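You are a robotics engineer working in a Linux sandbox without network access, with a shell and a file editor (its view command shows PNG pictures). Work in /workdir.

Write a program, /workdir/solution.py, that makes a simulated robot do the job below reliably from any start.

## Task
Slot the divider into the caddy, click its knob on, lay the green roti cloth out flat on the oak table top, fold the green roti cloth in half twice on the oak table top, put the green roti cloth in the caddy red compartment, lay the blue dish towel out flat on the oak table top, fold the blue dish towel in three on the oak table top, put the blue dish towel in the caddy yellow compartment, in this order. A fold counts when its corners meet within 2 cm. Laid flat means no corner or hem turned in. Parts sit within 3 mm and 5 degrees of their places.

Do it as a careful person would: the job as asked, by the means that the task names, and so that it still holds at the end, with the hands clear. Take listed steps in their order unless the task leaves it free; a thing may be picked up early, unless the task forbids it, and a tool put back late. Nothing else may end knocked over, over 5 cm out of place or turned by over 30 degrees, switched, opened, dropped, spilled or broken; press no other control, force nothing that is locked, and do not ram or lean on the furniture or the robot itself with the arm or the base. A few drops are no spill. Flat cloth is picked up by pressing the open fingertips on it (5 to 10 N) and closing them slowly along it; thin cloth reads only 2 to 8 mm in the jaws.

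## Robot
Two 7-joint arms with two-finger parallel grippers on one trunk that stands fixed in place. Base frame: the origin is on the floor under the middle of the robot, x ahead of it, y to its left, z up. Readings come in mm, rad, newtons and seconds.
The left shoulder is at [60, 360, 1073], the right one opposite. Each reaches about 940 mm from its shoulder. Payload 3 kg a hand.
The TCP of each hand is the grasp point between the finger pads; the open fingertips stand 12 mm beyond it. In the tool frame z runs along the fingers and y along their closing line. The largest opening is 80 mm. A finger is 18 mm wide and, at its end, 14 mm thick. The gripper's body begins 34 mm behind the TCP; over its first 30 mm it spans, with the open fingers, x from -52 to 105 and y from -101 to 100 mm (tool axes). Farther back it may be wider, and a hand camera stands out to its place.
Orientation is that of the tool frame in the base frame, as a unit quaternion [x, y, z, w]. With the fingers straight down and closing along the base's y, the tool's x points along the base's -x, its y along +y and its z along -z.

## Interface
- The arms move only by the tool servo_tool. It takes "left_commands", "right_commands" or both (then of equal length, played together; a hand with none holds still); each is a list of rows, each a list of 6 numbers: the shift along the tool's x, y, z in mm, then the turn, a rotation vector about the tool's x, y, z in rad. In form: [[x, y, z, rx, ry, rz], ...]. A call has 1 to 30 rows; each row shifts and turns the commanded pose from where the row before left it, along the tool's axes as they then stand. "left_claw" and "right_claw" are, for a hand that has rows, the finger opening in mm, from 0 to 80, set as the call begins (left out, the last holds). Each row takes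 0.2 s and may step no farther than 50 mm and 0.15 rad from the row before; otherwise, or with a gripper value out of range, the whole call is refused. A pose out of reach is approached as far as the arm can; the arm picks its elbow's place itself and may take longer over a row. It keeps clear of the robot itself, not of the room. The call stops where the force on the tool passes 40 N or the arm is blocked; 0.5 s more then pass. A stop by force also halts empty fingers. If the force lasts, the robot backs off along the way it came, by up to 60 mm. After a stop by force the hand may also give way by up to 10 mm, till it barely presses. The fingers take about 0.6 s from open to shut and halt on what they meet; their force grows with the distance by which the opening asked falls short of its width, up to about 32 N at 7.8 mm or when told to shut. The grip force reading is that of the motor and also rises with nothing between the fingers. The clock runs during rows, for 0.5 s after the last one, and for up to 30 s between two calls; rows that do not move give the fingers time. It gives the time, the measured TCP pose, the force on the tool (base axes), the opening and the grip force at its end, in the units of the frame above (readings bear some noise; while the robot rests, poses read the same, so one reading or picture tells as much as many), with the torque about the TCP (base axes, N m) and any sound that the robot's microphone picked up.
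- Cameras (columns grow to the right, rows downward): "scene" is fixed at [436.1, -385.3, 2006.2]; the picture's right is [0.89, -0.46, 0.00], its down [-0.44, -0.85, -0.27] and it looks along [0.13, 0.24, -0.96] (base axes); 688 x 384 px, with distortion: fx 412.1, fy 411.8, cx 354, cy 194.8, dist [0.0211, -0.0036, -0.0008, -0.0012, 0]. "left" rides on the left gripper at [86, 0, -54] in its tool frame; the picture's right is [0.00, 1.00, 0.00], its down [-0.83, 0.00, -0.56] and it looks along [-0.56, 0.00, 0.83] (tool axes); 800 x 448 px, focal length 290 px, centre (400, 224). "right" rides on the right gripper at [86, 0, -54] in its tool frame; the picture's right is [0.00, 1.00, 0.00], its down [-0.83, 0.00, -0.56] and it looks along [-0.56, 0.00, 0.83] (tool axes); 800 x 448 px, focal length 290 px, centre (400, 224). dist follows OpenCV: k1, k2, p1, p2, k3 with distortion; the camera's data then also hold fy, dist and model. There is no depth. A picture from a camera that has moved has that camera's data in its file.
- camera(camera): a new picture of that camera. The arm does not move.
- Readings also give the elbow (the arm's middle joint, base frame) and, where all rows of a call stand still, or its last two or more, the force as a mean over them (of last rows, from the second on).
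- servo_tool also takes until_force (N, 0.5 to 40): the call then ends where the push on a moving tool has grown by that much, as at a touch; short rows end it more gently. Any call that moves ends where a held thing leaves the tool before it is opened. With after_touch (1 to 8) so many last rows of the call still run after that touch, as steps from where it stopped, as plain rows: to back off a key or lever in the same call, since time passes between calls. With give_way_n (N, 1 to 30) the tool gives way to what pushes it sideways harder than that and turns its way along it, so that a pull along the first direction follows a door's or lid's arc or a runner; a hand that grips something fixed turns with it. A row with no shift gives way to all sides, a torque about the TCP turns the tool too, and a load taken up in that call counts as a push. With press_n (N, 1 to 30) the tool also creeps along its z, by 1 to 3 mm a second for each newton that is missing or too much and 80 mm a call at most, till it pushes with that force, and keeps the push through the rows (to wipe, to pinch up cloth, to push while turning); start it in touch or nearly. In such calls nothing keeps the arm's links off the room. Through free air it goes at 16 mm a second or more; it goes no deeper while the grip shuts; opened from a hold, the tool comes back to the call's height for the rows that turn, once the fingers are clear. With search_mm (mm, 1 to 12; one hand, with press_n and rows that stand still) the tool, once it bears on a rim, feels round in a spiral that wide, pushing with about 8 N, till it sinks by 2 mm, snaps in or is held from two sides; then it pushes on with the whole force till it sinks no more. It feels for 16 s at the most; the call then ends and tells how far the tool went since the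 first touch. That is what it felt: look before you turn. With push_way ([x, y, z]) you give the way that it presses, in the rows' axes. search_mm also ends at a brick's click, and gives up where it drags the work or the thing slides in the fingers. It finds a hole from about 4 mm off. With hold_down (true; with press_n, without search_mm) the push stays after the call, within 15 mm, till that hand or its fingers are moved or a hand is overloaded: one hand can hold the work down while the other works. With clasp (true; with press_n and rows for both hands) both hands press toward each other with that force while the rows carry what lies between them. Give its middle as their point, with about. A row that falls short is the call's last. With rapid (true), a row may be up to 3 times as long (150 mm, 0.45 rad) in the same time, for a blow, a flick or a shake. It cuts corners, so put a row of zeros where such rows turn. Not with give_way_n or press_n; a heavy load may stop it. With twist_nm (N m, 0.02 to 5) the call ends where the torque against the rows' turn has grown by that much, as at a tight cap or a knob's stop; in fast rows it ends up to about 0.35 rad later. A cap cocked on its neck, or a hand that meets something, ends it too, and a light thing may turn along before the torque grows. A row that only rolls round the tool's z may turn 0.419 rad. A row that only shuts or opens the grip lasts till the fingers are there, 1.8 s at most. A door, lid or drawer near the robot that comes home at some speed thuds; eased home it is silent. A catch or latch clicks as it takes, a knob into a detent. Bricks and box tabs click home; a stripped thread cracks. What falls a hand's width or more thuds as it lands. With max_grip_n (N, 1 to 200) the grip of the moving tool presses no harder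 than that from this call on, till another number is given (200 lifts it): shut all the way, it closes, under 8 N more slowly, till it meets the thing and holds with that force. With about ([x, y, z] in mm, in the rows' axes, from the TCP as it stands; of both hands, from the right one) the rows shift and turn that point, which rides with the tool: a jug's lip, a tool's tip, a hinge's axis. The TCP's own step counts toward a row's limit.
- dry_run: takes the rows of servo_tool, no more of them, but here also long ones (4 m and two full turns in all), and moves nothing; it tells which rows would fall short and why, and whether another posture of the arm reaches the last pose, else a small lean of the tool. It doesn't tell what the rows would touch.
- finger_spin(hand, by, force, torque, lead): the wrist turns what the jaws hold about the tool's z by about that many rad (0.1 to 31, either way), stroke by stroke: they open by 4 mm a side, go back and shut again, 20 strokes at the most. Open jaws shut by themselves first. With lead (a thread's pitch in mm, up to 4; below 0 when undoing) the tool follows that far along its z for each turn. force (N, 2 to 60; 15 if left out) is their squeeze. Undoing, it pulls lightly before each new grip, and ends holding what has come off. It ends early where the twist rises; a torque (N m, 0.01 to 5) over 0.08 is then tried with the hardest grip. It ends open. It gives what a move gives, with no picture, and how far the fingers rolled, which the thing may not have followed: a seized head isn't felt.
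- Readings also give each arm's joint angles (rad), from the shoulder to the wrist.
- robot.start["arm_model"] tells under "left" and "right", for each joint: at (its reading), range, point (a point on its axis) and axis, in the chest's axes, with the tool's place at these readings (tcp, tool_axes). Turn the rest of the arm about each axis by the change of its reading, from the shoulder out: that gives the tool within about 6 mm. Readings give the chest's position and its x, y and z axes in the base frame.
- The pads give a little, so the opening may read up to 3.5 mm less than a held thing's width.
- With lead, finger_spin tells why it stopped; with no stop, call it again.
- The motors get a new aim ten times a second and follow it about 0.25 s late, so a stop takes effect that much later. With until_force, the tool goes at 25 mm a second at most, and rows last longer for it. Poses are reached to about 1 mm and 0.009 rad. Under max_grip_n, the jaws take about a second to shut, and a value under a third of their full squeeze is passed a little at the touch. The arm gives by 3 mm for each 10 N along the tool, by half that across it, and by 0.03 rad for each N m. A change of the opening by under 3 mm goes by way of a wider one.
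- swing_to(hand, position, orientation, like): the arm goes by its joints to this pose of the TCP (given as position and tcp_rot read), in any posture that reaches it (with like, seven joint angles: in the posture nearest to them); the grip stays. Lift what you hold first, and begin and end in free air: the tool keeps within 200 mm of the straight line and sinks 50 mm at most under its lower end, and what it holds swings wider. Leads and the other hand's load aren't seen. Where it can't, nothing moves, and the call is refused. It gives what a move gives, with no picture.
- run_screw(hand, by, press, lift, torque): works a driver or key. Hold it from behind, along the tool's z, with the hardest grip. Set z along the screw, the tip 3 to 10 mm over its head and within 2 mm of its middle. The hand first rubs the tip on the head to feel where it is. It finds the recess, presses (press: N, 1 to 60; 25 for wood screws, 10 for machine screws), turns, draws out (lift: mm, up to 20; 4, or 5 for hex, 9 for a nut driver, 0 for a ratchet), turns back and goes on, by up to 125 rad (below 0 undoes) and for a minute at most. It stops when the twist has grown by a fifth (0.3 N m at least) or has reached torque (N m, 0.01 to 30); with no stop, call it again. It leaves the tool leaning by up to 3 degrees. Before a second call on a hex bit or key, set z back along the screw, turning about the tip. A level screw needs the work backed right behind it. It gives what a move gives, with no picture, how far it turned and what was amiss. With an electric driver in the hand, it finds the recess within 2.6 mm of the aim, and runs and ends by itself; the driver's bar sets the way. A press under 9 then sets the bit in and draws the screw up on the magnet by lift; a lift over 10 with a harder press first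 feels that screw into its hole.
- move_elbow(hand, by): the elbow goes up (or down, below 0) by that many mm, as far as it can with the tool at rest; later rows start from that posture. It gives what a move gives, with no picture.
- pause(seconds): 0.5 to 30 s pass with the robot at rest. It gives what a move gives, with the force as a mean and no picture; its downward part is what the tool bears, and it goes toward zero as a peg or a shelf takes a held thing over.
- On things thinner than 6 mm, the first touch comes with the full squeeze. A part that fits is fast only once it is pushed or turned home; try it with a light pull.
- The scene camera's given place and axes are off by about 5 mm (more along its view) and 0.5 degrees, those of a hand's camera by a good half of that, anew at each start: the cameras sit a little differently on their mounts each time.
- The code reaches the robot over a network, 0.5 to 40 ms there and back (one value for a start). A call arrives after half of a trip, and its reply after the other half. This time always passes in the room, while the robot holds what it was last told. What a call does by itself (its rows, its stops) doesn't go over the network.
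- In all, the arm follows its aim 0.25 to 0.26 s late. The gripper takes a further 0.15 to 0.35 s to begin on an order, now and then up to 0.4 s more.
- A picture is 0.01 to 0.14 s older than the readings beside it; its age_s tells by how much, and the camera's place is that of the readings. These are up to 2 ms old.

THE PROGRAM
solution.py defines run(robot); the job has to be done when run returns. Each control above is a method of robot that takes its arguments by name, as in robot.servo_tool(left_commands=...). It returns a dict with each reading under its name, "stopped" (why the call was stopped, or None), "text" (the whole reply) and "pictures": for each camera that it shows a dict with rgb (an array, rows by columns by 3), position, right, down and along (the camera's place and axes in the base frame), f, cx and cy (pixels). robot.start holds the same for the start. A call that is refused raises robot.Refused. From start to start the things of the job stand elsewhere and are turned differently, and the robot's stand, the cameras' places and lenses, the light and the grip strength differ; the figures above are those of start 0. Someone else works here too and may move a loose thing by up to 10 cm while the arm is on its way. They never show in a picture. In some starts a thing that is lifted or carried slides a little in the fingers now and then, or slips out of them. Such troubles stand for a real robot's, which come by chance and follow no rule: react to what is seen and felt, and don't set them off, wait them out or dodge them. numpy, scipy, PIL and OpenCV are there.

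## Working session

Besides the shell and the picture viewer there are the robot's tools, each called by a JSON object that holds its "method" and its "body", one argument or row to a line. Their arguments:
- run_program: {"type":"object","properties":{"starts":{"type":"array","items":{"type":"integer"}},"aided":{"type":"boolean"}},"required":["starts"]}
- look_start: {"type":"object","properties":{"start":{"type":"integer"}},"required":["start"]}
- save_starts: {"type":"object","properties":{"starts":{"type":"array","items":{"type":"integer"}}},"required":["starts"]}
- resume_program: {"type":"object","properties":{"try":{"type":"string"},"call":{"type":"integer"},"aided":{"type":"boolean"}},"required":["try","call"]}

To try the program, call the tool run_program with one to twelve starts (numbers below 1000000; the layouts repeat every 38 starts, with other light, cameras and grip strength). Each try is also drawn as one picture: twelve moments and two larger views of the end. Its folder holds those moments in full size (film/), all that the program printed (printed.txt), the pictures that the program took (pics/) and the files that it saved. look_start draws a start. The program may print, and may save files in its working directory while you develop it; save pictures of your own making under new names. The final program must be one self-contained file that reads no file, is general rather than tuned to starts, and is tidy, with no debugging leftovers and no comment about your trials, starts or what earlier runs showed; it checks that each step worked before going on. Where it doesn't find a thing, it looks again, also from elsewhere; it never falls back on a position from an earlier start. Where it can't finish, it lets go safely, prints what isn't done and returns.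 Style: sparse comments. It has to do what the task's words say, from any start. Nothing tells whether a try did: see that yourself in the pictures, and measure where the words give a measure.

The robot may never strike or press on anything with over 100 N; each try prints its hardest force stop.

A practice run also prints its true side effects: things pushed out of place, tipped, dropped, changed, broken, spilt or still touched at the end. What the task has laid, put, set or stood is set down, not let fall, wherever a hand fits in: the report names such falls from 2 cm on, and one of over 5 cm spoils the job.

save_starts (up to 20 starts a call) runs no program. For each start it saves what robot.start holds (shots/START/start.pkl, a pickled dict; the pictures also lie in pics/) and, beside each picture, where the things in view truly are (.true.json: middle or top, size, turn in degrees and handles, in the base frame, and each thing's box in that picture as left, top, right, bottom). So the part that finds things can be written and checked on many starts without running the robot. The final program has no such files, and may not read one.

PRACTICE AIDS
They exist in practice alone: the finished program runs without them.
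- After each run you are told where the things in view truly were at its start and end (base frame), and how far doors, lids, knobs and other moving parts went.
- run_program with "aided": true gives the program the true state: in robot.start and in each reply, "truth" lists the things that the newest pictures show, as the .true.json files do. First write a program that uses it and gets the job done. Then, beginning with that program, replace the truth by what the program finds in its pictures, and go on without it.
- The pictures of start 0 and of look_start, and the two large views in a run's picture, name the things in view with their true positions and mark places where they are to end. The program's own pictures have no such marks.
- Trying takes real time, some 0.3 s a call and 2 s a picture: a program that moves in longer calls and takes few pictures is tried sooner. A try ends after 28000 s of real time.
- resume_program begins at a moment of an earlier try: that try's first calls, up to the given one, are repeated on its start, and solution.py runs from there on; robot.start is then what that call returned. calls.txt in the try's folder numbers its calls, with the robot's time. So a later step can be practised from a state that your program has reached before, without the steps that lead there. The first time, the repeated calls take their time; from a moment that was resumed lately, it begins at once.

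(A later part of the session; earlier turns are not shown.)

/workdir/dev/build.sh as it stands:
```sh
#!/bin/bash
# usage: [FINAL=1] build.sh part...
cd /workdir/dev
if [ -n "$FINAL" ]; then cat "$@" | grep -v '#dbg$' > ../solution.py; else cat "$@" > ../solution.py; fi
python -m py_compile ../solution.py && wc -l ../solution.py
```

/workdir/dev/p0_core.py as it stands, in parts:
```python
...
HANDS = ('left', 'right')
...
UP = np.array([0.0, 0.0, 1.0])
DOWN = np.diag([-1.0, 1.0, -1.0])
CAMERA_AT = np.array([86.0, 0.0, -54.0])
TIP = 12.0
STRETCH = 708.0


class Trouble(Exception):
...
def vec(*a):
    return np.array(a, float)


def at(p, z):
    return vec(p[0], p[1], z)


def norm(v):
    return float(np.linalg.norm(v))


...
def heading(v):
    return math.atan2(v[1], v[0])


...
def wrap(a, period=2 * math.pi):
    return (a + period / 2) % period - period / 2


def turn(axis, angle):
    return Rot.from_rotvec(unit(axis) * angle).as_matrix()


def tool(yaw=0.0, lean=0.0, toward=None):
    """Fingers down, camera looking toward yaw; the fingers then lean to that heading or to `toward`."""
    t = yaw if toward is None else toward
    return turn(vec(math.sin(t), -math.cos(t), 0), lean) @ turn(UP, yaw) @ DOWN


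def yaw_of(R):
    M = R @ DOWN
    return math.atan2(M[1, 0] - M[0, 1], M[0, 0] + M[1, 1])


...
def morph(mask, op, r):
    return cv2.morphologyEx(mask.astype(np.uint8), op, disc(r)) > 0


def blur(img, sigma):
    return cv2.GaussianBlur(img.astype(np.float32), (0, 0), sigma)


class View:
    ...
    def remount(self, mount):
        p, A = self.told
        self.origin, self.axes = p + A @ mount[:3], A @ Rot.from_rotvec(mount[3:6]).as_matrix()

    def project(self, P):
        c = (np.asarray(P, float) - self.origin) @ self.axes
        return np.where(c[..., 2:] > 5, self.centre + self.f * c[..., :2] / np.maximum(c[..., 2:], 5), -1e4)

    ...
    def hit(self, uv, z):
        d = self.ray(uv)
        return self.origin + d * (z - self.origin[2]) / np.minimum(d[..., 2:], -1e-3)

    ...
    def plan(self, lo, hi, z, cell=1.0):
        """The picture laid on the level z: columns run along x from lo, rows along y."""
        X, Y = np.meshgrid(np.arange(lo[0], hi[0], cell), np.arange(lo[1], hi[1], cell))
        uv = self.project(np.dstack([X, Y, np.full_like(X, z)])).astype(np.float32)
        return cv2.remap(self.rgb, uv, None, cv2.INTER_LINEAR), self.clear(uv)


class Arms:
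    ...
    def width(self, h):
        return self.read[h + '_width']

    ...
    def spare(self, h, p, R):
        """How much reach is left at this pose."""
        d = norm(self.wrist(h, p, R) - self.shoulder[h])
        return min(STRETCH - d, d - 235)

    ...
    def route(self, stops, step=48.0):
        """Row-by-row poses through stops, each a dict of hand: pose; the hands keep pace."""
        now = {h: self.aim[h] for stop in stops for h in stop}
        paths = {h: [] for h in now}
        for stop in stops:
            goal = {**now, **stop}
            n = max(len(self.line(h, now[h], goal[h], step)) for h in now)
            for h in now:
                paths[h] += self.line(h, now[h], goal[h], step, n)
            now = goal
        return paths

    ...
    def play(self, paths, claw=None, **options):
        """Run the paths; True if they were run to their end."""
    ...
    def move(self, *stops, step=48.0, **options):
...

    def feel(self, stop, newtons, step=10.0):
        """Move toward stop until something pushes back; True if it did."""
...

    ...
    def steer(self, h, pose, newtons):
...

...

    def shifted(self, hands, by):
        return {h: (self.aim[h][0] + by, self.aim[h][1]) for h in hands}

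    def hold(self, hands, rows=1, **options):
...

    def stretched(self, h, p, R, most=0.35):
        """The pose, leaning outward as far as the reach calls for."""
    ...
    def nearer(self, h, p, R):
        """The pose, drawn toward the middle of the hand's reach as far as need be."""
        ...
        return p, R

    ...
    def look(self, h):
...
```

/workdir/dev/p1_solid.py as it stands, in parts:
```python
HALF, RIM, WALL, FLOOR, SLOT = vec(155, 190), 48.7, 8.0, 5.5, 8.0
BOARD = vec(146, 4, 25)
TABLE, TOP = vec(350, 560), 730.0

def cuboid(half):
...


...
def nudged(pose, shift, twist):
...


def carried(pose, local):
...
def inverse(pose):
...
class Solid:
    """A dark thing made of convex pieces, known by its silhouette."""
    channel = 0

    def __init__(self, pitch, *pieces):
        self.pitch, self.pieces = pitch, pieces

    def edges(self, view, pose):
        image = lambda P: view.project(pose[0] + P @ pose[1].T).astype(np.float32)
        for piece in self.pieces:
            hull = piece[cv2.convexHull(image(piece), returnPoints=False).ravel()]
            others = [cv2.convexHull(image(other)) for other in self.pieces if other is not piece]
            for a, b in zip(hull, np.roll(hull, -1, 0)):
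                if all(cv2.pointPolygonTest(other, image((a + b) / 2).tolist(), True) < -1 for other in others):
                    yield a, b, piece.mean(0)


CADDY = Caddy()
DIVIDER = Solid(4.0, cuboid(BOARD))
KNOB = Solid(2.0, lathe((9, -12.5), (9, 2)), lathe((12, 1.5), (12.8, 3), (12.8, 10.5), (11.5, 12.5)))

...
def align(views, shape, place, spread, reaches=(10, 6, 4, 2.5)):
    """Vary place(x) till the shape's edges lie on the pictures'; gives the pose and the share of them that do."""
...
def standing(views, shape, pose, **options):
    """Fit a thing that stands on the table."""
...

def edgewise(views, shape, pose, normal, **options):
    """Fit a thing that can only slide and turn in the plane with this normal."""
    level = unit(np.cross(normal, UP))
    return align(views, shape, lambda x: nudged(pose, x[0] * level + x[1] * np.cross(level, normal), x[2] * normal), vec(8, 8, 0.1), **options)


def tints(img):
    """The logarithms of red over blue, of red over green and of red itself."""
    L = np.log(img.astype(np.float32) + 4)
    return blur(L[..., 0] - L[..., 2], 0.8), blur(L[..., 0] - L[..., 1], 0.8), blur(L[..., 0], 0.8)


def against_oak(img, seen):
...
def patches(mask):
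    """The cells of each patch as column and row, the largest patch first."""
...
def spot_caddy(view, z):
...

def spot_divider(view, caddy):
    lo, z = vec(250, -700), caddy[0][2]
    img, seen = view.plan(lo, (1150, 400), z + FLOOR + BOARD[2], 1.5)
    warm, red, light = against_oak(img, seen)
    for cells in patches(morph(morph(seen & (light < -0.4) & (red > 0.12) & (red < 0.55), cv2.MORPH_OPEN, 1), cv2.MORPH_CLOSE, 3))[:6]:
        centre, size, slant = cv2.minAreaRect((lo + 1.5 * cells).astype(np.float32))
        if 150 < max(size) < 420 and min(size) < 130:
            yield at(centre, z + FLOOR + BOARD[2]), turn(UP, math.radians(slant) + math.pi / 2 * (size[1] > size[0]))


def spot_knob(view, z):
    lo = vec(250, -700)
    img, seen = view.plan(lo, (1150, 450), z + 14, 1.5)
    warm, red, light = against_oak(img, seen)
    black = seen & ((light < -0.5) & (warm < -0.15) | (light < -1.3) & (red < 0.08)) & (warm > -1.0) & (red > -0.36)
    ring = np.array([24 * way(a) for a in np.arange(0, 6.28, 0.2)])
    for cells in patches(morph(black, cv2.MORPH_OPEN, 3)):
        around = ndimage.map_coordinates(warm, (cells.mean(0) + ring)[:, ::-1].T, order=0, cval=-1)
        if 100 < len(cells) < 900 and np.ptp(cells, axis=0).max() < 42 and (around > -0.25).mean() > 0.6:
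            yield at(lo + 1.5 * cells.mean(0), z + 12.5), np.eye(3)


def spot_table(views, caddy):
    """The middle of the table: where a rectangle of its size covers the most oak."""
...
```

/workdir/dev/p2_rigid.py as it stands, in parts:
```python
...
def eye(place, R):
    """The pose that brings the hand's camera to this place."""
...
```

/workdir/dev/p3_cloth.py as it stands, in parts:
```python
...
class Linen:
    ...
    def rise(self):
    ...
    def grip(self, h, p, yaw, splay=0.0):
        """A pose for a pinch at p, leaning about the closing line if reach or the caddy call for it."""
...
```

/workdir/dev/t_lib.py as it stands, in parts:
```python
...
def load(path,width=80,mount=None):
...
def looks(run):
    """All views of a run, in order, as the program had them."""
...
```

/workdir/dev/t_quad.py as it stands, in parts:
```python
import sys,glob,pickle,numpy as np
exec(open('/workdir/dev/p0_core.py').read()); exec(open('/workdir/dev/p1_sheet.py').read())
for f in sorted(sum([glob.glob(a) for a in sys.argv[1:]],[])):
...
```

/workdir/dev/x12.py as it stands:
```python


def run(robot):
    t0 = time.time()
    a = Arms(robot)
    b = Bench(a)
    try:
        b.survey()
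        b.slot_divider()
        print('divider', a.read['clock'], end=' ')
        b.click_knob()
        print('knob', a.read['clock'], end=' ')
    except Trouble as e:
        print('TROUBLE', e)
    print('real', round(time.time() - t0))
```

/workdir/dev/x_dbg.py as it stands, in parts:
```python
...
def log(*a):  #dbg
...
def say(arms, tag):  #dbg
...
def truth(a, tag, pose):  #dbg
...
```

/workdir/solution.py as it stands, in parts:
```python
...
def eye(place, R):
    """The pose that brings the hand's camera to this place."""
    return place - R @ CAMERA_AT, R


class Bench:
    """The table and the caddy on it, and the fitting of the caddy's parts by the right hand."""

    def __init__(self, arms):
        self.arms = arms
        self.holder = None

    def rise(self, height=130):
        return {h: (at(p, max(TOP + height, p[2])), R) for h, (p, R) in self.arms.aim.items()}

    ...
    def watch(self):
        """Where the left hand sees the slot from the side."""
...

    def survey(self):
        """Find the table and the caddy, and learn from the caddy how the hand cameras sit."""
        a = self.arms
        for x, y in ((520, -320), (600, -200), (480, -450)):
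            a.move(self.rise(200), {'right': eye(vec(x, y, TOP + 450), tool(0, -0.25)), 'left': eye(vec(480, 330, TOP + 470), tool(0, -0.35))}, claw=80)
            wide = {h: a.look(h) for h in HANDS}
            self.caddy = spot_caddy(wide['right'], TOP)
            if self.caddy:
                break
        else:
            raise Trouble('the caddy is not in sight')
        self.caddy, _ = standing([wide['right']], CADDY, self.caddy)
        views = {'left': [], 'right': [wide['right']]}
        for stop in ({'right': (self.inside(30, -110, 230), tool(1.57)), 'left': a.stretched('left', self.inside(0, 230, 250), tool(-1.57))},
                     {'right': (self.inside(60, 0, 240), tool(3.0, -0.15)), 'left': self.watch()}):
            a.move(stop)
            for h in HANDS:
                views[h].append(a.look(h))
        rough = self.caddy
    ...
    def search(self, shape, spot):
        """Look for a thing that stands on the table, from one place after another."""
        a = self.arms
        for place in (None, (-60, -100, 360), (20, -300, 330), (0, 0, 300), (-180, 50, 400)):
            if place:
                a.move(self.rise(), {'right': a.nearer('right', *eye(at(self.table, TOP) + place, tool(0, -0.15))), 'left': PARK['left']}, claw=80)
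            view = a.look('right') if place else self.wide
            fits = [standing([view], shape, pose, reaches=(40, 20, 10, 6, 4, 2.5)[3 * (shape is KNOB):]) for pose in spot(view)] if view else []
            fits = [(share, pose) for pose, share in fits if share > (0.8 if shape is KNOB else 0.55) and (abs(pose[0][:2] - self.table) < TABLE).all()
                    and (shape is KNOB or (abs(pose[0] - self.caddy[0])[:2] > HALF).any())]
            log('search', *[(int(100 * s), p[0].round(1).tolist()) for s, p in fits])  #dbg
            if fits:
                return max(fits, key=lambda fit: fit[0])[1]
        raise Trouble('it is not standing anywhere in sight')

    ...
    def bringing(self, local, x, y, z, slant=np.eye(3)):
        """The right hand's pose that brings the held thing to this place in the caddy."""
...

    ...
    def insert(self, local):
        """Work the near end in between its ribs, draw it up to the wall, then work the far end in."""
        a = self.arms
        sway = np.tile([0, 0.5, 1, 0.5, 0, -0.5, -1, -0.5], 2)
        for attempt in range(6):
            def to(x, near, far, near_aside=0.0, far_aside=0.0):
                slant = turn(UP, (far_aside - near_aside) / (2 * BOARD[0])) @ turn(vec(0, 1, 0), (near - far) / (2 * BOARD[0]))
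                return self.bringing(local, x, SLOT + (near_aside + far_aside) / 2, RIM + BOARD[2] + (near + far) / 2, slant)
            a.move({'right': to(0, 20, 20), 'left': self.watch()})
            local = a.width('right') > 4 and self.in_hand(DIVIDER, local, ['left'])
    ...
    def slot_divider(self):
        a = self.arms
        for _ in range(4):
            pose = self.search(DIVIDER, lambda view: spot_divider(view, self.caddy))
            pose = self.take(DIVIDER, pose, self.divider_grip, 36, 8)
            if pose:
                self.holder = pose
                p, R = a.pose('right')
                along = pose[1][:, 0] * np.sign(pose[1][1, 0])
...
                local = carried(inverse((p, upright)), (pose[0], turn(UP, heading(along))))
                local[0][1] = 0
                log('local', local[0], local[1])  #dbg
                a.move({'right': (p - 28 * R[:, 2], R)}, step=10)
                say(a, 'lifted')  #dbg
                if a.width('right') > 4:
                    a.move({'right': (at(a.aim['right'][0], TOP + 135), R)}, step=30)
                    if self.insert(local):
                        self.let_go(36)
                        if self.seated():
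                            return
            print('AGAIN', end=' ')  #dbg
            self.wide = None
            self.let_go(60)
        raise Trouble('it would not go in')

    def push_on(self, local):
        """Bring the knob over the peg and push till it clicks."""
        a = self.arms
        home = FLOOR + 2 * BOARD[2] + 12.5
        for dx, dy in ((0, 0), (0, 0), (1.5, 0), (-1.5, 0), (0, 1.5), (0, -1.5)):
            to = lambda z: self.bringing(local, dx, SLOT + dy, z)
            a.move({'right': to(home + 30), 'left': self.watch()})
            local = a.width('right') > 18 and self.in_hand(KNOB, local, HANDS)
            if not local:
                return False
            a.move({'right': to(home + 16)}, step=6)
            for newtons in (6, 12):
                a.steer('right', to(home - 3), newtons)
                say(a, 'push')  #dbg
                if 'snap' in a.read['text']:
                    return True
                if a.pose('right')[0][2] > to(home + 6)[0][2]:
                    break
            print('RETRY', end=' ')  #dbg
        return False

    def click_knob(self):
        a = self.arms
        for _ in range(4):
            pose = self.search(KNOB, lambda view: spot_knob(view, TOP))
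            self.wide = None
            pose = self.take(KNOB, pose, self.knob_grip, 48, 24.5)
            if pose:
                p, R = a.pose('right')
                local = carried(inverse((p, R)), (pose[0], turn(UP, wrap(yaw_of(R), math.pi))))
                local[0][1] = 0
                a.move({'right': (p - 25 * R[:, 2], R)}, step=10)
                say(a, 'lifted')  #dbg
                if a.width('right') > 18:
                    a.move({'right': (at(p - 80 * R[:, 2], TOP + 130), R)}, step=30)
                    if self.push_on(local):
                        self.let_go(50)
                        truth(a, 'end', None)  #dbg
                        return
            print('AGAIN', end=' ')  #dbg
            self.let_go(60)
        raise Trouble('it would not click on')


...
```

View /workdir/view/a.png

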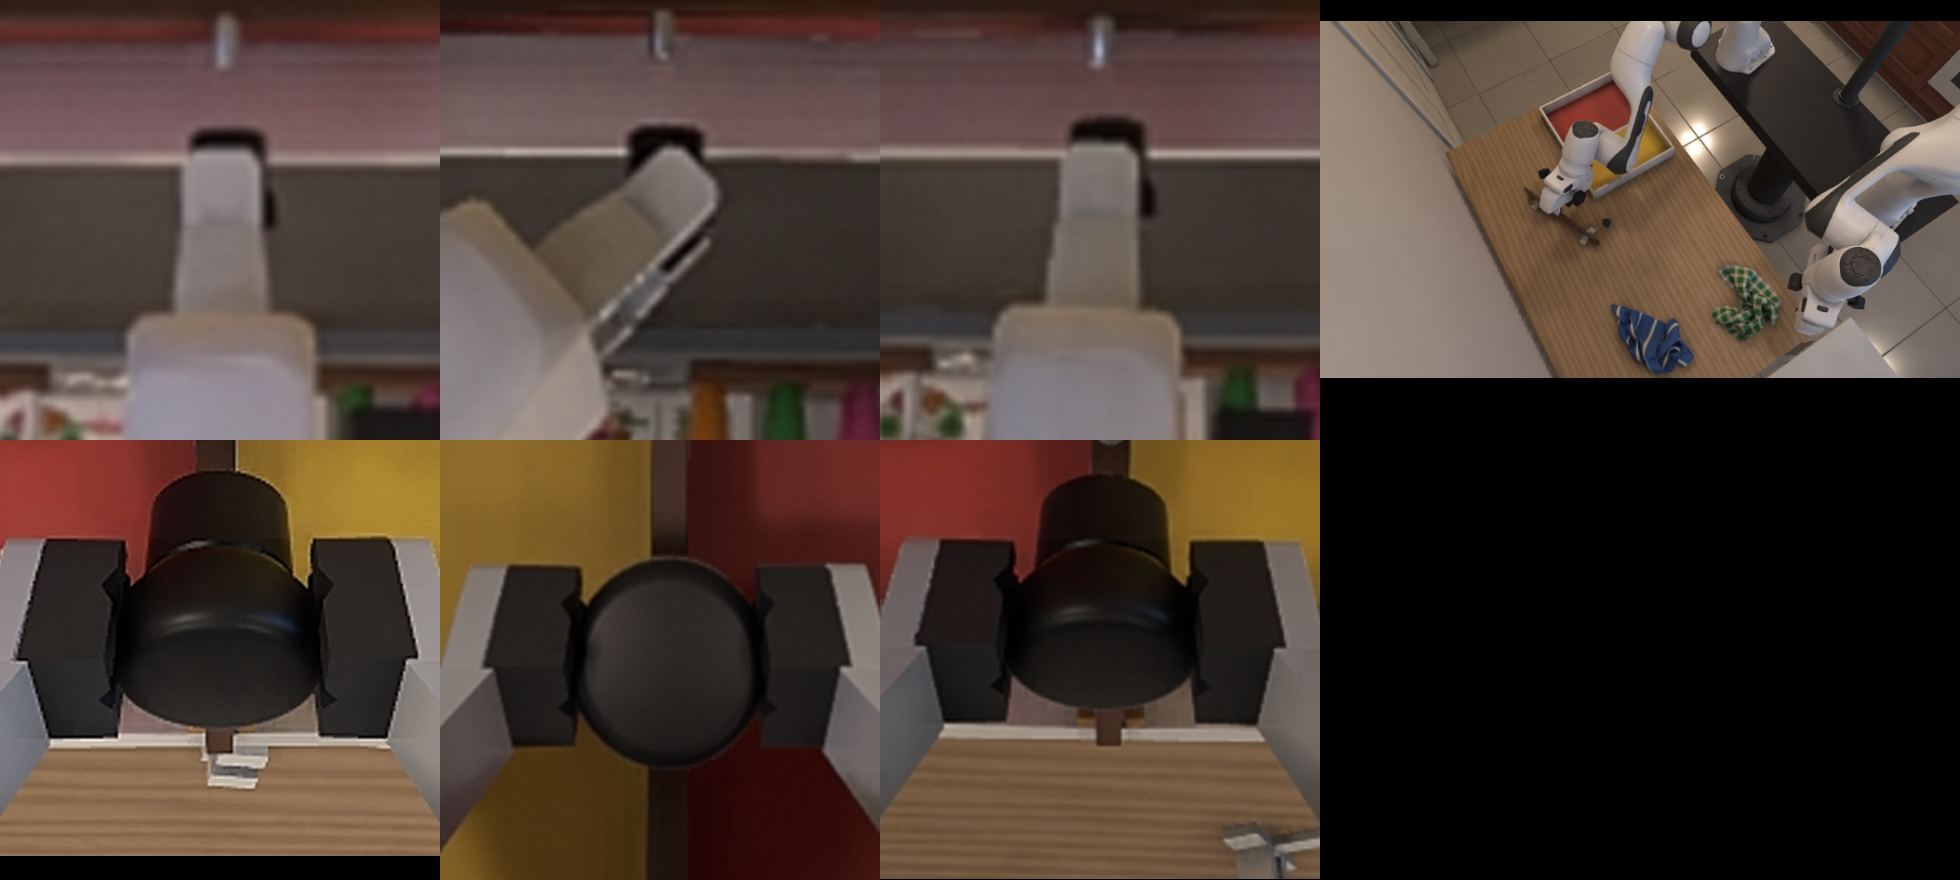

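```bash
cd /workdir; python - <<'E'
p='dev/p1_solid.py'; s=open(p).read()
s=s.replace('''    """A dark thing made of convex pieces, known by its silhouette."""
    channel = 0

    def __init__(self, pitch, *pieces):
        self.pitch, self.pieces = pitch, pieces
''','''    """A thing made of convex pieces, known by its dark silhouette in one colour channel."""

    def __init__(self, channel, pitch, *pieces):
        self.channel, self.pitch, self.pieces = channel, pitch, pieces
''')
s=s.replace("DIVIDER = Solid(4.0, cuboid(BOARD))\nKNOB = Solid(2.0,","DIVIDER_ON_OAK, DIVIDER = Solid(1, 4.0, cuboid(BOARD)), Solid(0, 4.0, cuboid(BOARD))\nKNOB = Solid(0, 2.0,")
s=s.replace('''    """The logarithms of red over blue, of red over green and of red itself."""''','''    """The logarithms of red over blue, of red over green and of green itself."""''').replace("blur(L[..., 0] - L[..., 1], 0.8), blur(L[..., 0], 0.8)","blur(L[..., 0] - L[..., 1], 0.8), blur(L[..., 1], 0.8)")
s=s.replace("((light < -0.5) & (warm < -0.15) | (light < -1.3) & (red < 0.08))","((light < -0.35) & (warm < -0.15) | (light < -1.2) & (red < 0.08))")
i=s.index("def spot_divider"); j=s.index("def spot_knob")
s=s[:i]+'''def spot_divider(view, caddy):
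    lo, z = vec(250, -700), caddy[0][2] + FLOOR + BOARD[2]
    img, seen = view.plan(lo, (1150, 400), z, 1.5)
    warm, red, light = against_oak(img, seen)
    brown = seen & (red > 0.06) & (red - 0.25 * light > 0.2) & (light < -0.15)
    shade = view.hit(view.project(caddy[0] + (cuboid(at(HALF, RIM / 2)) + UP * RIM / 2) @ caddy[1].T), z)
    brown = cv2.fillConvexPoly(brown.astype(np.uint8), cv2.convexHull(np.int32((shade[:, :2] - lo) / 1.5)), 0)
    for cells in patches(morph(morph(brown, cv2.MORPH_OPEN, 1), cv2.MORPH_CLOSE, 5))[:4]:
        centre, size, slant = cv2.minAreaRect((lo + 1.5 * cells).astype(np.float32))
        if 150 < max(size) < 420 and min(size) < 130:
            yield at(centre, z), turn(UP, math.radians(slant) + math.pi / 2 * (size[1] > size[0]))


'''+s[j:]
s=s.replace("def spot_knob(view, z):\n    lo = vec(250, -700)","def spot_knob(view, caddy):\n    lo, z = vec(250, -700), caddy[0][2]")
s=s.replace('''def edgewise(views, shape, pose, normal, **options):''','''def edgewise(views, shape, pose, normal, spread, **options):''').replace("x[2] * normal), vec(8, 8, 0.1), **options)","x[2] * normal), spread, **options)")
open(p,'w').write(s)
E
cat > /tmp/t.py <<'E'
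exec(open('/workdir/dev/t_lib.py').read())
import re
for run in sorted(glob.glob('runs/01[56]_*')):
    run=run[5:]; vs=looks(run); sid=int(run.split('start')[1])%38
    T={}
    for c in ['scene','left','right']:
        for t in json.load(open(f'shots/{sid}/pics/000_{c}.true.json'))['things']: T.setdefault(t['name'],t)
    cad=(at(np.array(T['oak table top']['top'][:2])+vec(-150,-328),730),np.eye(3))
    m={h:[v for v in vs if v.hand==h][-1] for h in HANDS}
    for v in vs[:6]:
        w=m[v.hand]; v.remount(np.r_[(w.origin-w.told[0])@w.told[1], Rot.from_matrix(w.told[1].T@w.axes).as_rotvec()])
    for shape,spot,name,re_ in ((DIVIDER_ON_OAK,spot_divider,'caddy divider',(40,20,10,6,4,2.5)),(KNOB,spot_knob,'divider knob',(6,4,2.5))):
        o=[]
        for v in vs[:6]:
            f=[standing([v],shape,p,reaches=re_) for p in spot(v,cad)]
            o.append(' '.join('%d@%d'%(100*s,norm(p[0][:2]-T[name]['centre'][:2])) for p,s in f if s>.5))
        print(run[9:],name[-4:],' | '.join(o))
E
python /tmp/t.py
```

```text
38 ider 73@78 | 94@1 | 64@49 | 63@54 | 90@1 | 
38 knob 100@2 |  | 94@0 |  | 81@1 | 
41 ider 90@2 | 91@0 | 89@0 |  | 82@0 | 
41 knob 100@1 70@162 | 100@1 52@559 | 100@1 |  |  | 
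44 ider 88@2 | 95@1 | 67@0 |  | 75@2 | 
44 knob 100@3 | 52@508 100@0 58@481 | 100@0 | 91@2 | 97@2 | 100@0
57 ider 93@1 | 93@1 | 69@1 | 70@56 |  | 
57 knob 100@2 | 100@1 50@522 | 97@1 | 70@2 63@386 | 96@2 | 100@0
42 ider 54@87 | 92@1 |  |  |  | 
42 knob 100@7 | 100@2 58@354 | 95@5 52@397 | 50@278 98@1 | 83@4 92@3 | 
47 ider 71@59 | 94@1 | 83@1 |  | 90@2 | 
47 knob 100@3 | 91@2 | 93@1 |  | 89@1 | 89@3
48 ider  | 98@0 | 84@0 | 65@59 | 83@3 | 
48 knob  | 100@0 |  | 52@202 |  | 
56 ider 94@5 | 92@2 | 63@3 |  | 58@8 | 
56 knob  | 100@3 |  |  |  | 
60 ider 89@3 | 94@0 | 87@0 |  | 86@0 | 
60 knob  | 60@527 |  |  |  | 
64 ider 81@9 | 92@2 | 84@3 |  | 76@2 | 82@5
64 knob 100@10 | 100@3 |  | 100@6 68@106 |  | 96@4
67 ider  |  | 73@1 |  | 54@9 | 
67 knob  | 100@1 | 92@1 | 97@8 | 88@2 | 97@4
69 ider  | 93@1 | 64@1 |  | 51@7 | 
69 knob  | 100@2 |  | 100@7 |  | 
```

```bash
cd /workdir; cat > dev/p2_rigid.py <<'E'


PARK = {'left': (vec(500, 440, 980), tool(-0.9)), 'right': (vec(480, -420, 960), tool(0.9))}
HAND = np.array([[x, y, z] for x in np.linspace(-52, 105, 7) for y in np.linspace(-100, 100, 9) for z in (-34, -64)
                 if abs(x) < 30 or abs(y) < 55])


def eye(place, R):
    """The pose that brings the hand's camera to this place."""
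    return place - R @ CAMERA_AT, R


def lengthways(pose):
    return pose[1][:, 0] * np.sign(pose[1][1, 0])


class Bench:
    """The table and the caddy on it, and the fitting of the caddy's parts by the right hand."""

    def __init__(self, arms):
        self.arms = arms
        self.holder = self.knob = None
        self.views = []

    def inside(self, x, y, z):
        return self.caddy[0] + self.caddy[1] @ vec(x, y, z)

    def watch(self):
        """Where the left hand sees the slot from the side."""
        return eye(self.inside(0, 440, 185), tool(-math.pi / 2, 0.62))

    def find_caddy(self):
        a, above = self.arms, vec(440, -330)
        for elsewhere in (vec(600, -250), vec(400, -450), vec(450, -150), vec(600, -450)):
            a.move(a.rise(200), {'right': eye(at(above, TOP + 450), tool(0, -0.3)), 'left': eye(vec(480, 330, TOP + 470), tool(0, -0.35))}, claw=80)
            view = a.look('right')
            rough = spot_caddy(view, TOP)
            pose, share = standing([view], CADDY, rough) if rough else (None, 0)
            log('find caddy', share * 100, pose and pose[0])  #dbg
            if share > 0.8:
                self.caddy = pose
                return view
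            centred = rough and rough[0][:2] - vec(90, 0)
            above = centred if rough and norm(centred - above) > 30 else elsewhere
        raise Trouble('the caddy is not in sight')

    def survey(self):
        """Find the table and the caddy, and learn from the caddy how the hand cameras sit."""
        a = self.arms
        views = {'right': [self.find_caddy()], 'left': [a.look('left')]}
        for stop in ({'right': (self.inside(30, -110, 230), tool(1.57)), 'left': a.stretched('left', self.inside(0, 230, 250), tool(-1.57))},
                     {'right': (self.inside(60, 0, 240), tool(3.0, -0.15)), 'left': self.watch()}):
            a.move(stop)
            for h in HANDS:
                views[h].append(a.look(h))
        rough = self.caddy

        def place(x):
            for h, mount in zip(HANDS, (x[4:10], x[10:])):
                a.mount[h] = mount
                for view in views[h]:
                    view.remount(mount)
            return nudged(rough, x[:3], UP * x[3])
        spread = np.r_[10, 10, 0.3, 0.03, np.tile(np.repeat([3, 0.005], 3), 2)]
        self.caddy, share = align(views['left'][1:] + views['right'], CADDY, place, spread, (16, 10, 6, 4, 2.5))
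        log('caddy', self.caddy[0], yaw_of(self.caddy[1] @ DOWN) * 573, share * 100, *[m * np.repeat([1, 57.3], 3) for m in a.mount.values()])  #dbg
        if share < 0.7:
            raise Trouble('the views of the caddy do not agree')
        self.table = spot_table([views[h][0] for h in HANDS], self.caddy)
        self.views = views['right'] + views['left']
        self.knob = self.sighted(KNOB, self.views)

    def refit(self, view):
        """Follow the caddy, which slides easily; False if it is not where it was."""
        pose, share = standing([view], CADDY, self.caddy, reaches=(5, 3, 2.5))
        log('refit', pose[0] * 10, yaw_of(pose[1] @ DOWN) * 573, share * 100)  #dbg
        if share > 0.45 and (norm(pose[0] - self.caddy[0]) > 0.5 or abs(yaw_of(pose[1] @ self.caddy[1].T @ DOWN)) > 0.004):
            self.caddy = pose
        return share > 0.45

    def side_view(self):
        """The left camera's view of the slot, with the caddy found anew if it has been moved."""
        a = self.arms
        view = a.look('left')
        if not self.refit(view):
            a.move({'left': eye(vec(480, self.caddy[0][1] + 400, TOP + 430), tool(-math.pi / 2, 0))})
            above = a.look('left')
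            rough = spot_caddy(above, self.caddy[0][2])
            self.caddy = standing([above], CADDY, rough)[0] if rough else self.caddy
            a.move({'left': self.watch()})
            view = a.look('left')
            if not self.refit(view):
                raise Trouble('the caddy is lost from sight')
        return view

    def sighted(self, shape, views):
        spot, reaches = (spot_knob, (6, 4, 2.5)) if shape is KNOB else (spot_divider, (40, 20, 10, 6, 4, 2.5))
        for view in views:
            fits = [standing([view], shape, pose, reaches=reaches) for pose in spot(view, self.caddy)]
            fits = [(pose, share) for pose, share in fits if share > 0.8 and (abs(pose[0][:2] - self.table) < TABLE).all()]
            log('sighted', *[(int(100 * s), p[0].round(1).tolist()) for p, s in fits])  #dbg
            if fits:
                return max(fits, key=lambda fit: fit[1])[0]

    def search(self, shape):
        """Look for a thing that stands on the table, from one place after another."""
        a = self.arms
        for place in ((-20, -130, 340), (0, -300, 330), (0, 30, 300), (-200, -50, 400), (-200, -350, 400)):
            a.move(a.rise(), {'right': a.nearer('right', *eye(at(self.table, TOP) + place, tool(0, -0.2))), 'left': PARK['left']}, claw=80)
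            pose = self.sighted(shape, [a.look('right')])
            if pose:
                return pose
        raise Trouble('it is not standing anywhere in sight')

    def room(self, p, R):
        """How far the hand's body stays from the table, the wall behind it and the things on it."""
        P = p + HAND @ R.T
        gaps = [P[:, 2] - TOP, self.table[0] + TABLE[0] - 5 - P[:, 0]]
        for thing, half in ((self.caddy, at(HALF, RIM + 1)), (self.holder, vec(110, 30, -9)), (self.knob, vec(25, 25, 13))):
            if thing:
                gaps.append((abs((P - thing[0]) @ thing[1]) * vec(1, 1, 0) + (P[:, 2:] - thing[0][2]) * UP - half).max(1))
        return np.min(gaps)

    def easiest(self, ways):
        """Of grips with their costs, the cheapest that is in reach and has room on its way in."""
        best = math.inf, None
        for cost, p, R in sorted(ways, key=lambda w: w[0]):
            cost += max(0, 4 - self.arms.spare('right', p, R))
            if cost < best[0]:
                cost += max(0, 6 - min(self.room(p - back * R[:, 2], R) for back in (0, 20, 40))) / 3
                best = min(best, (cost, (p, R)), key=lambda b: b[0])
        return best[1]

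    def divider_grip(self, pose):
        along, ways = lengthways(pose), []
        for roll in np.arange(0, 0.7, 0.025):
            for pitch in (0, -0.1, 0.1, -0.2, 0.2):
                R = turn(along, -roll) @ turn(np.cross(UP, along), pitch) @ tool(heading(along))
                ways += [(5 * roll + abs(pitch) + abs(shift) / 90, pose[0] + shift * along + UP * (BOARD[2] - 10 + 6 * roll), R) for shift in range(-75, 76, 15)]
        return self.easiest(ways)

    def knob_grip(self, pose):
        p = pose[0] + UP * 9.5
        out = heading(p - self.arms.shoulder['right'])
        return self.easiest([(lean + abs(yaw) / 30, p, tool(out + yaw, lean, out)) for yaw in (0, -0.8, 0.8, 1.57, 2.35, math.pi)
                             for lean in (np.arange(0, 0.95, 0.05) if yaw in (0, math.pi) else [0])])

    def take(self, shape, pose, grip, opening, width):
        """Close in on a thing, look again, grip it and ease it up; gives its pose and the hand's, or None."""
        a = self.arms
        for height in (110, 60):
            p, R = grip(pose)
            a.move(a.rise() if height > 100 else {}, {'right': (p - height * R[:, 2], R), 'left': PARK['left']}, claw=80)
            pose, share = standing([a.look('right')], shape, pose, reaches=(14, 8, 5, 3))
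            log('close', pose[0] * 10, share * 100)  #dbg
            truth(a, 'near', pose)  #dbg
            if share < 0.5:
                return None
        p, R = grip(pose)
        a.move({'right': (p - 30 * R[:, 2], R)}, claw=opening)
        if a.feel({'right': (p, R)}, 6):
            a.move({'right': (p - 60 * R[:, 2], R)})
            return None
        a.steer('right', (p, R), 6)
        a.hold(['right'], 1, claw=0)
        say(a, 'gripped')  #dbg
        hand = a.pose('right')
        if abs(a.width('right') - width) < 4:
            a.play(a.route([{'right': (p - 28 * R[:, 2], R)}], 10))
            say(a, 'lifted')  #dbg
        if abs(a.width('right') - width) < 4:
            a.move({'right': (at(p - 60 * R[:, 2], TOP + 135), R)}, step=30)
            return pose, hand

    def in_hand(self, shape, local, views, spread):
        """Where the held thing now sits in the right hand's frame."""
        hand = self.arms.pose('right')
        pose, share = edgewise(views, shape, carried(hand, local), hand[1][:, 1], spread, reaches=(16, 10, 6, 4, 2.5))
        found = carried(inverse(hand), pose)
        log('in hand', found[0] * 10, 'moved', (found[0] - local[0]) * 10, Rot.from_matrix(found[1] @ local[1].T).as_rotvec() * 573, share * 100)  #dbg
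        truth(self.arms, 'held', pose)  #dbg
        return found if share > 0.25 else local

    def bringing(self, local, x, y, z, slant=np.eye(3)):
        """The right hand's pose that brings the held thing to this place in the caddy."""
        return carried((self.inside(x, y, z), self.caddy[1] @ slant), inverse(local))

    def let_go(self, opening, lower=False):
        a = self.arms
        if lower and 4 < a.width('right') < 30:
            a.feel({'right': (at(a.aim['right'][0], TOP + 20), a.aim['right'][1])}, 4)
        a.hold(['right'], 1, claw=opening)
        a.move(a.shifted(['right'], UP * 90))

    def sits(self, shape, height):
        """Whether the left camera sees this part level in the middle of the slot, at this height."""
        self.arms.move({'left': self.watch()})
        view = self.side_view()
        home = self.inside(0, SLOT, height), self.caddy[1]
        pose, share = align([view], shape, lambda x: nudged(home, UP * x[0], home[1][:, 1] * x[1]), vec(8, 0.1), (6, 4, 2.5))
        log('sits', (pose[0] - home[0]) * 10, pose[1][2, 0] * 573, share * 100)  #dbg
        truth(self.arms, 'seated', pose)  #dbg
        return share > 0.4 and norm(pose[0] - home[0]) < 2.5 and abs(pose[1][2, 0]) < (0.15 if shape is KNOB else 0.015)

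    def insert(self, local):
        """Work the near end in between its ribs, draw it up to the wall, then work the far end in."""
        a = self.arms
        sway = np.tile([0, 0.5, 1, 0.5, 0, -0.5, -1, -0.5], 2)

        def to(x, near, far, near_aside=0.0, far_aside=0.0):
            slant = turn(UP, (far_aside - near_aside) / (2 * BOARD[0])) @ turn(vec(0, 1, 0), (near - far) / (2 * BOARD[0]))
            return self.bringing(local, x, SLOT + (near_aside + far_aside) / 2, RIM + BOARD[2] + (near + far) / 2, slant)
        for attempt in range(6):
            a.play(a.route([{'right': to(0, 20, 20), 'left': self.watch()}]))
            if a.width('right') < 4:
                return False
            local = self.in_hand(DIVIDER, local, [self.side_view()], vec(8, 8, 0.1))
            wide = 2.5 + 0.5 * attempt
            a.play(a.route([{'right': to(2.2, 6, 12)}, {'right': to(2.2, -2, 5)}], 6))
            a.play({'right': [to(2.2, z, 5, y, y) for z, y in zip(np.linspace(-3, -11, 16), wide * sway)]
                    + [to(x, -11, 5) for x in (2.2, 0.5, -1.2)] + [to(-1.2, -11, z) for z in (2, -1)]}, until_force=20)
            say(a, 'dipped')  #dbg
            a.play(a.route([{'right': to(-1, -12, z, 0, y)} for z, y in zip(np.linspace(-3, -12, 16), (wide + 0.5) * sway)] + [{'right': to(0, -14, -14)}]), until_force=20)
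            say(a, 'level')  #dbg
            local = self.in_hand(DIVIDER, local, [self.side_view()], vec(8, 8, 0.1))
            p, R = carried(a.pose('right'), local)
            log('ends', p[2] + vec(-1, 1) * BOARD[0] * R[2, 0] - self.inside(0, 0, RIM + BOARD[2])[2])  #dbg
            if p[2] + BOARD[0] * abs(R[2, 0]) < self.inside(0, 0, RIM + BOARD[2] - 8)[2]:
                bottom = to(0, FLOOR - RIM, FLOOR - RIM)
                for newtons in (6, 10, 15):
                    a.feel({'right': (bottom[0] - 2 * UP, bottom[1])}, newtons, 5)
                    say(a, 'down')  #dbg
                    if a.pose('right')[0][2] < bottom[0][2] + 2.5:
                        return True
            print('RETRY', end=' ')  #dbg
        return False

    def slot_divider(self):
        pose = self.sighted(DIVIDER_ON_OAK, self.views)
        for _ in range(4):
            taken = self.take(DIVIDER_ON_OAK, pose or self.search(DIVIDER_ON_OAK), self.divider_grip, 36, 8)
            if taken:
                self.holder, (p, R) = taken
                along = lengthways(self.holder)
                upright = turn(along, -math.asin(R[2, 1] * np.sign(np.cross(UP, along) @ R[:, 1]))) @ R
                local = carried(inverse((p, upright)), (self.holder[0], turn(UP, heading(along))))
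                self.insert((local[0] * vec(1, 0, 1), local[1]))
            self.let_go(36, lower=bool(taken) and self.arms.pose('right')[0][2] > TOP + 60)
            if taken and self.sits(DIVIDER, FLOOR + BOARD[2]):
                return
            print('AGAIN', end=' ')  #dbg
            pose = None
        raise Trouble('it would not go in')

    def push_on(self, local):
        """Bring the knob over the peg and push till it clicks."""
        a = self.arms
        for dx, dy in ((0, 0), (0, 0), (2, 0), (-2, 0), (0, 2), (0, -2)):
            to = lambda z: self.bringing(local, dx, SLOT + dy, ON_PEG + z)
            a.play(a.route([{'right': to(30), 'left': self.watch()}]))
            if a.width('right') < 18:
                return False
            local = self.in_hand(KNOB, local, [self.side_view(), a.look('right')], vec(2, 2, 0.02))
            a.play(a.route([{'right': to(16)}], 6))
            for newtons in (6, 14):
                a.steer('right', to(-3), newtons)
                say(a, 'push')  #dbg
                if 'snap' in a.read['text']:
                    return True
                if a.pose('right')[0][2] > to(6)[0][2]:
                    break
            print('RETRY', end=' ')  #dbg
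        return False

    def click_knob(self):
        pose, self.knob = self.knob, None
        for _ in range(4):
            taken = self.take(KNOB, pose or self.search(KNOB), self.knob_grip, 48, 24.5)
            clicked = False
            if taken:
                pose, hand = taken
                local = carried(inverse(hand), (pose[0], turn(UP, wrap(yaw_of(hand[1]), math.pi))))
                clicked = self.push_on((local[0] * vec(1, 0, 1), local[1]))
            self.let_go(50, lower=bool(taken) and not clicked)
            if taken and self.sits(KNOB, ON_PEG) or clicked:
                return
            print('AGAIN', end=' ')  #dbg
            pose = None
        raise Trouble('it would not click on')
E
python - <<'E'
p='/workdir/dev/p0_core.py'; s=open(p).read()
s=s.replace('''    def shifted(''','''    def rise(self, height=125):
        return {h: (at(p, max(TOP + height, p[2])), R) for h, (p, R) in self.aim.items()}

    def shifted(''')
s=s.replace("TIP = 12.0\n","TIP = 12.0\nTOP = 730.0\n")
s=s.replace('''        for stop in stops:
            goal = {**now, **stop}''','''        for stop in filter(None, stops):
            goal = {**now, **stop}''')
open(p,'w').write(s)
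p='/workdir/dev/p1_solid.py'; s=open(p).read()
s=s.replace("TABLE, TOP = vec(350, 560), 730.0","ON_PEG = FLOOR + 2 * BOARD[2] + 12.5\nTABLE = vec(350, 560)")
open(p,'w').write(s)
E
cat > /tmp/t.py <<'E'
exec(open('/workdir/dev/t_lib.py').read()); exec(open('/workdir/dev/p2_rigid.py').read())
class R_: pass
for s in (3,4,5,6,9,18,19,22,25,29,31,34):
    r=R_(); r.start=pickle.load(open(f'shots/{s}/start.pkl','rb')); a=Arms(r); b=Bench(a)
    T={}
    for c in ['scene','left','right']:
        for t in json.load(open(f'shots/{s}/pics/000_{c}.true.json'))['things']: T.setdefault(t['name'],t)
    d=T.get('caddy divider'); k=T.get('divider knob'); b.table=np.array(T['oak table top']['top'][:2])
    b.caddy=(at(b.table+vec(-150,-328),730),np.eye(3)); b.knob=(at(k['centre'],742.5),np.eye(3))
    hh=(at(d['centre'],761),turn(UP,math.radians(d['yaw']+90)))
    t=time.time(); g=b.divider_grip(hh); t=time.time()-t; r1=b.room(*g); b.holder=hh; kk=b.knob; b.knob=None
    g2=b.knob_grip(kk)
    print(s,g[0]-b.holder[0],g[1][:,2],'%.0f %.0f'%(a.spare('right',*g),r1),'|',g2[1][:,2],'%.0f %.0f %.0f'%(yaw_of(g2[1])*57.3,a.spare('right',*g2),b.room(*g2)), '%.2f'%t)
E
python /tmp/t.py;  dev/build.sh p0_core.py x_dbg.py p1_solid.py p2_rigid.py x12.py
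```

```text
3 [ 0.  0. 15.] [ 0.  0. -1.] 23 30 | [ 0.38  0.06 -0.92] -171 10 11 0.09
4 [ 0.  0. 15.] [ 0.  0. -1.] 151 30 | [ 0.38  0.07 -0.92] 10 6 12 0.09
5 [ 0.  0. 15.] [ 0.  0. -1.] 119 30 | [ 0.24  0.04 -0.97] 9 11 9 0.09
6 [ 0.  0. 15.] [ 0.  0. -1.] 36 30 | [ 0.  0. -1.] 28 201 6 0.09
9 [ 0.    0.   15.15] [ 0.06  0.19 -0.98] 7 22 | [ 0.  0. -1.] 25 29 6 0.09
18 [ 0.  0. 15.] [ 0.  0. -1.] 32 30 | [ 0.43  0.3  -0.85] -145 7 15 0.07
19 [ 0.    0.   16.35] [ 0.29 -0.08 -0.96] 5 53 | [ 0.  0. -1.] 21 130 6 0.07
22 [ 0.  0. 15.] [ 0.  0. -1.] 86 30 | [ 0.68  0.23 -0.7 ] -162 -4 8 0.10
25 [ -5.38 -14.    15.  ] [ 0.07  0.19 -0.98] 7 24 | [ 0.05  0.02 -1.  ] -154 8 8 0.10
29 [-28.1   69.54  18.15] [ 0.5   0.09 -0.86] 4 7 | [ 0.09  0.04 -1.  ] 23 7 6 0.17
31 [ 0.    0.   16.65] [ 0.33 -0.04 -0.94] 5 48 | [ 0.04  0.03 -1.  ] 34 6 51 0.13
34 [ 0.  0. 15.] [ 0.  0. -1.] 30 30 | [ 0.28  0.2  -0.94] 36 9 18 0.11
804 ../solution.py
```

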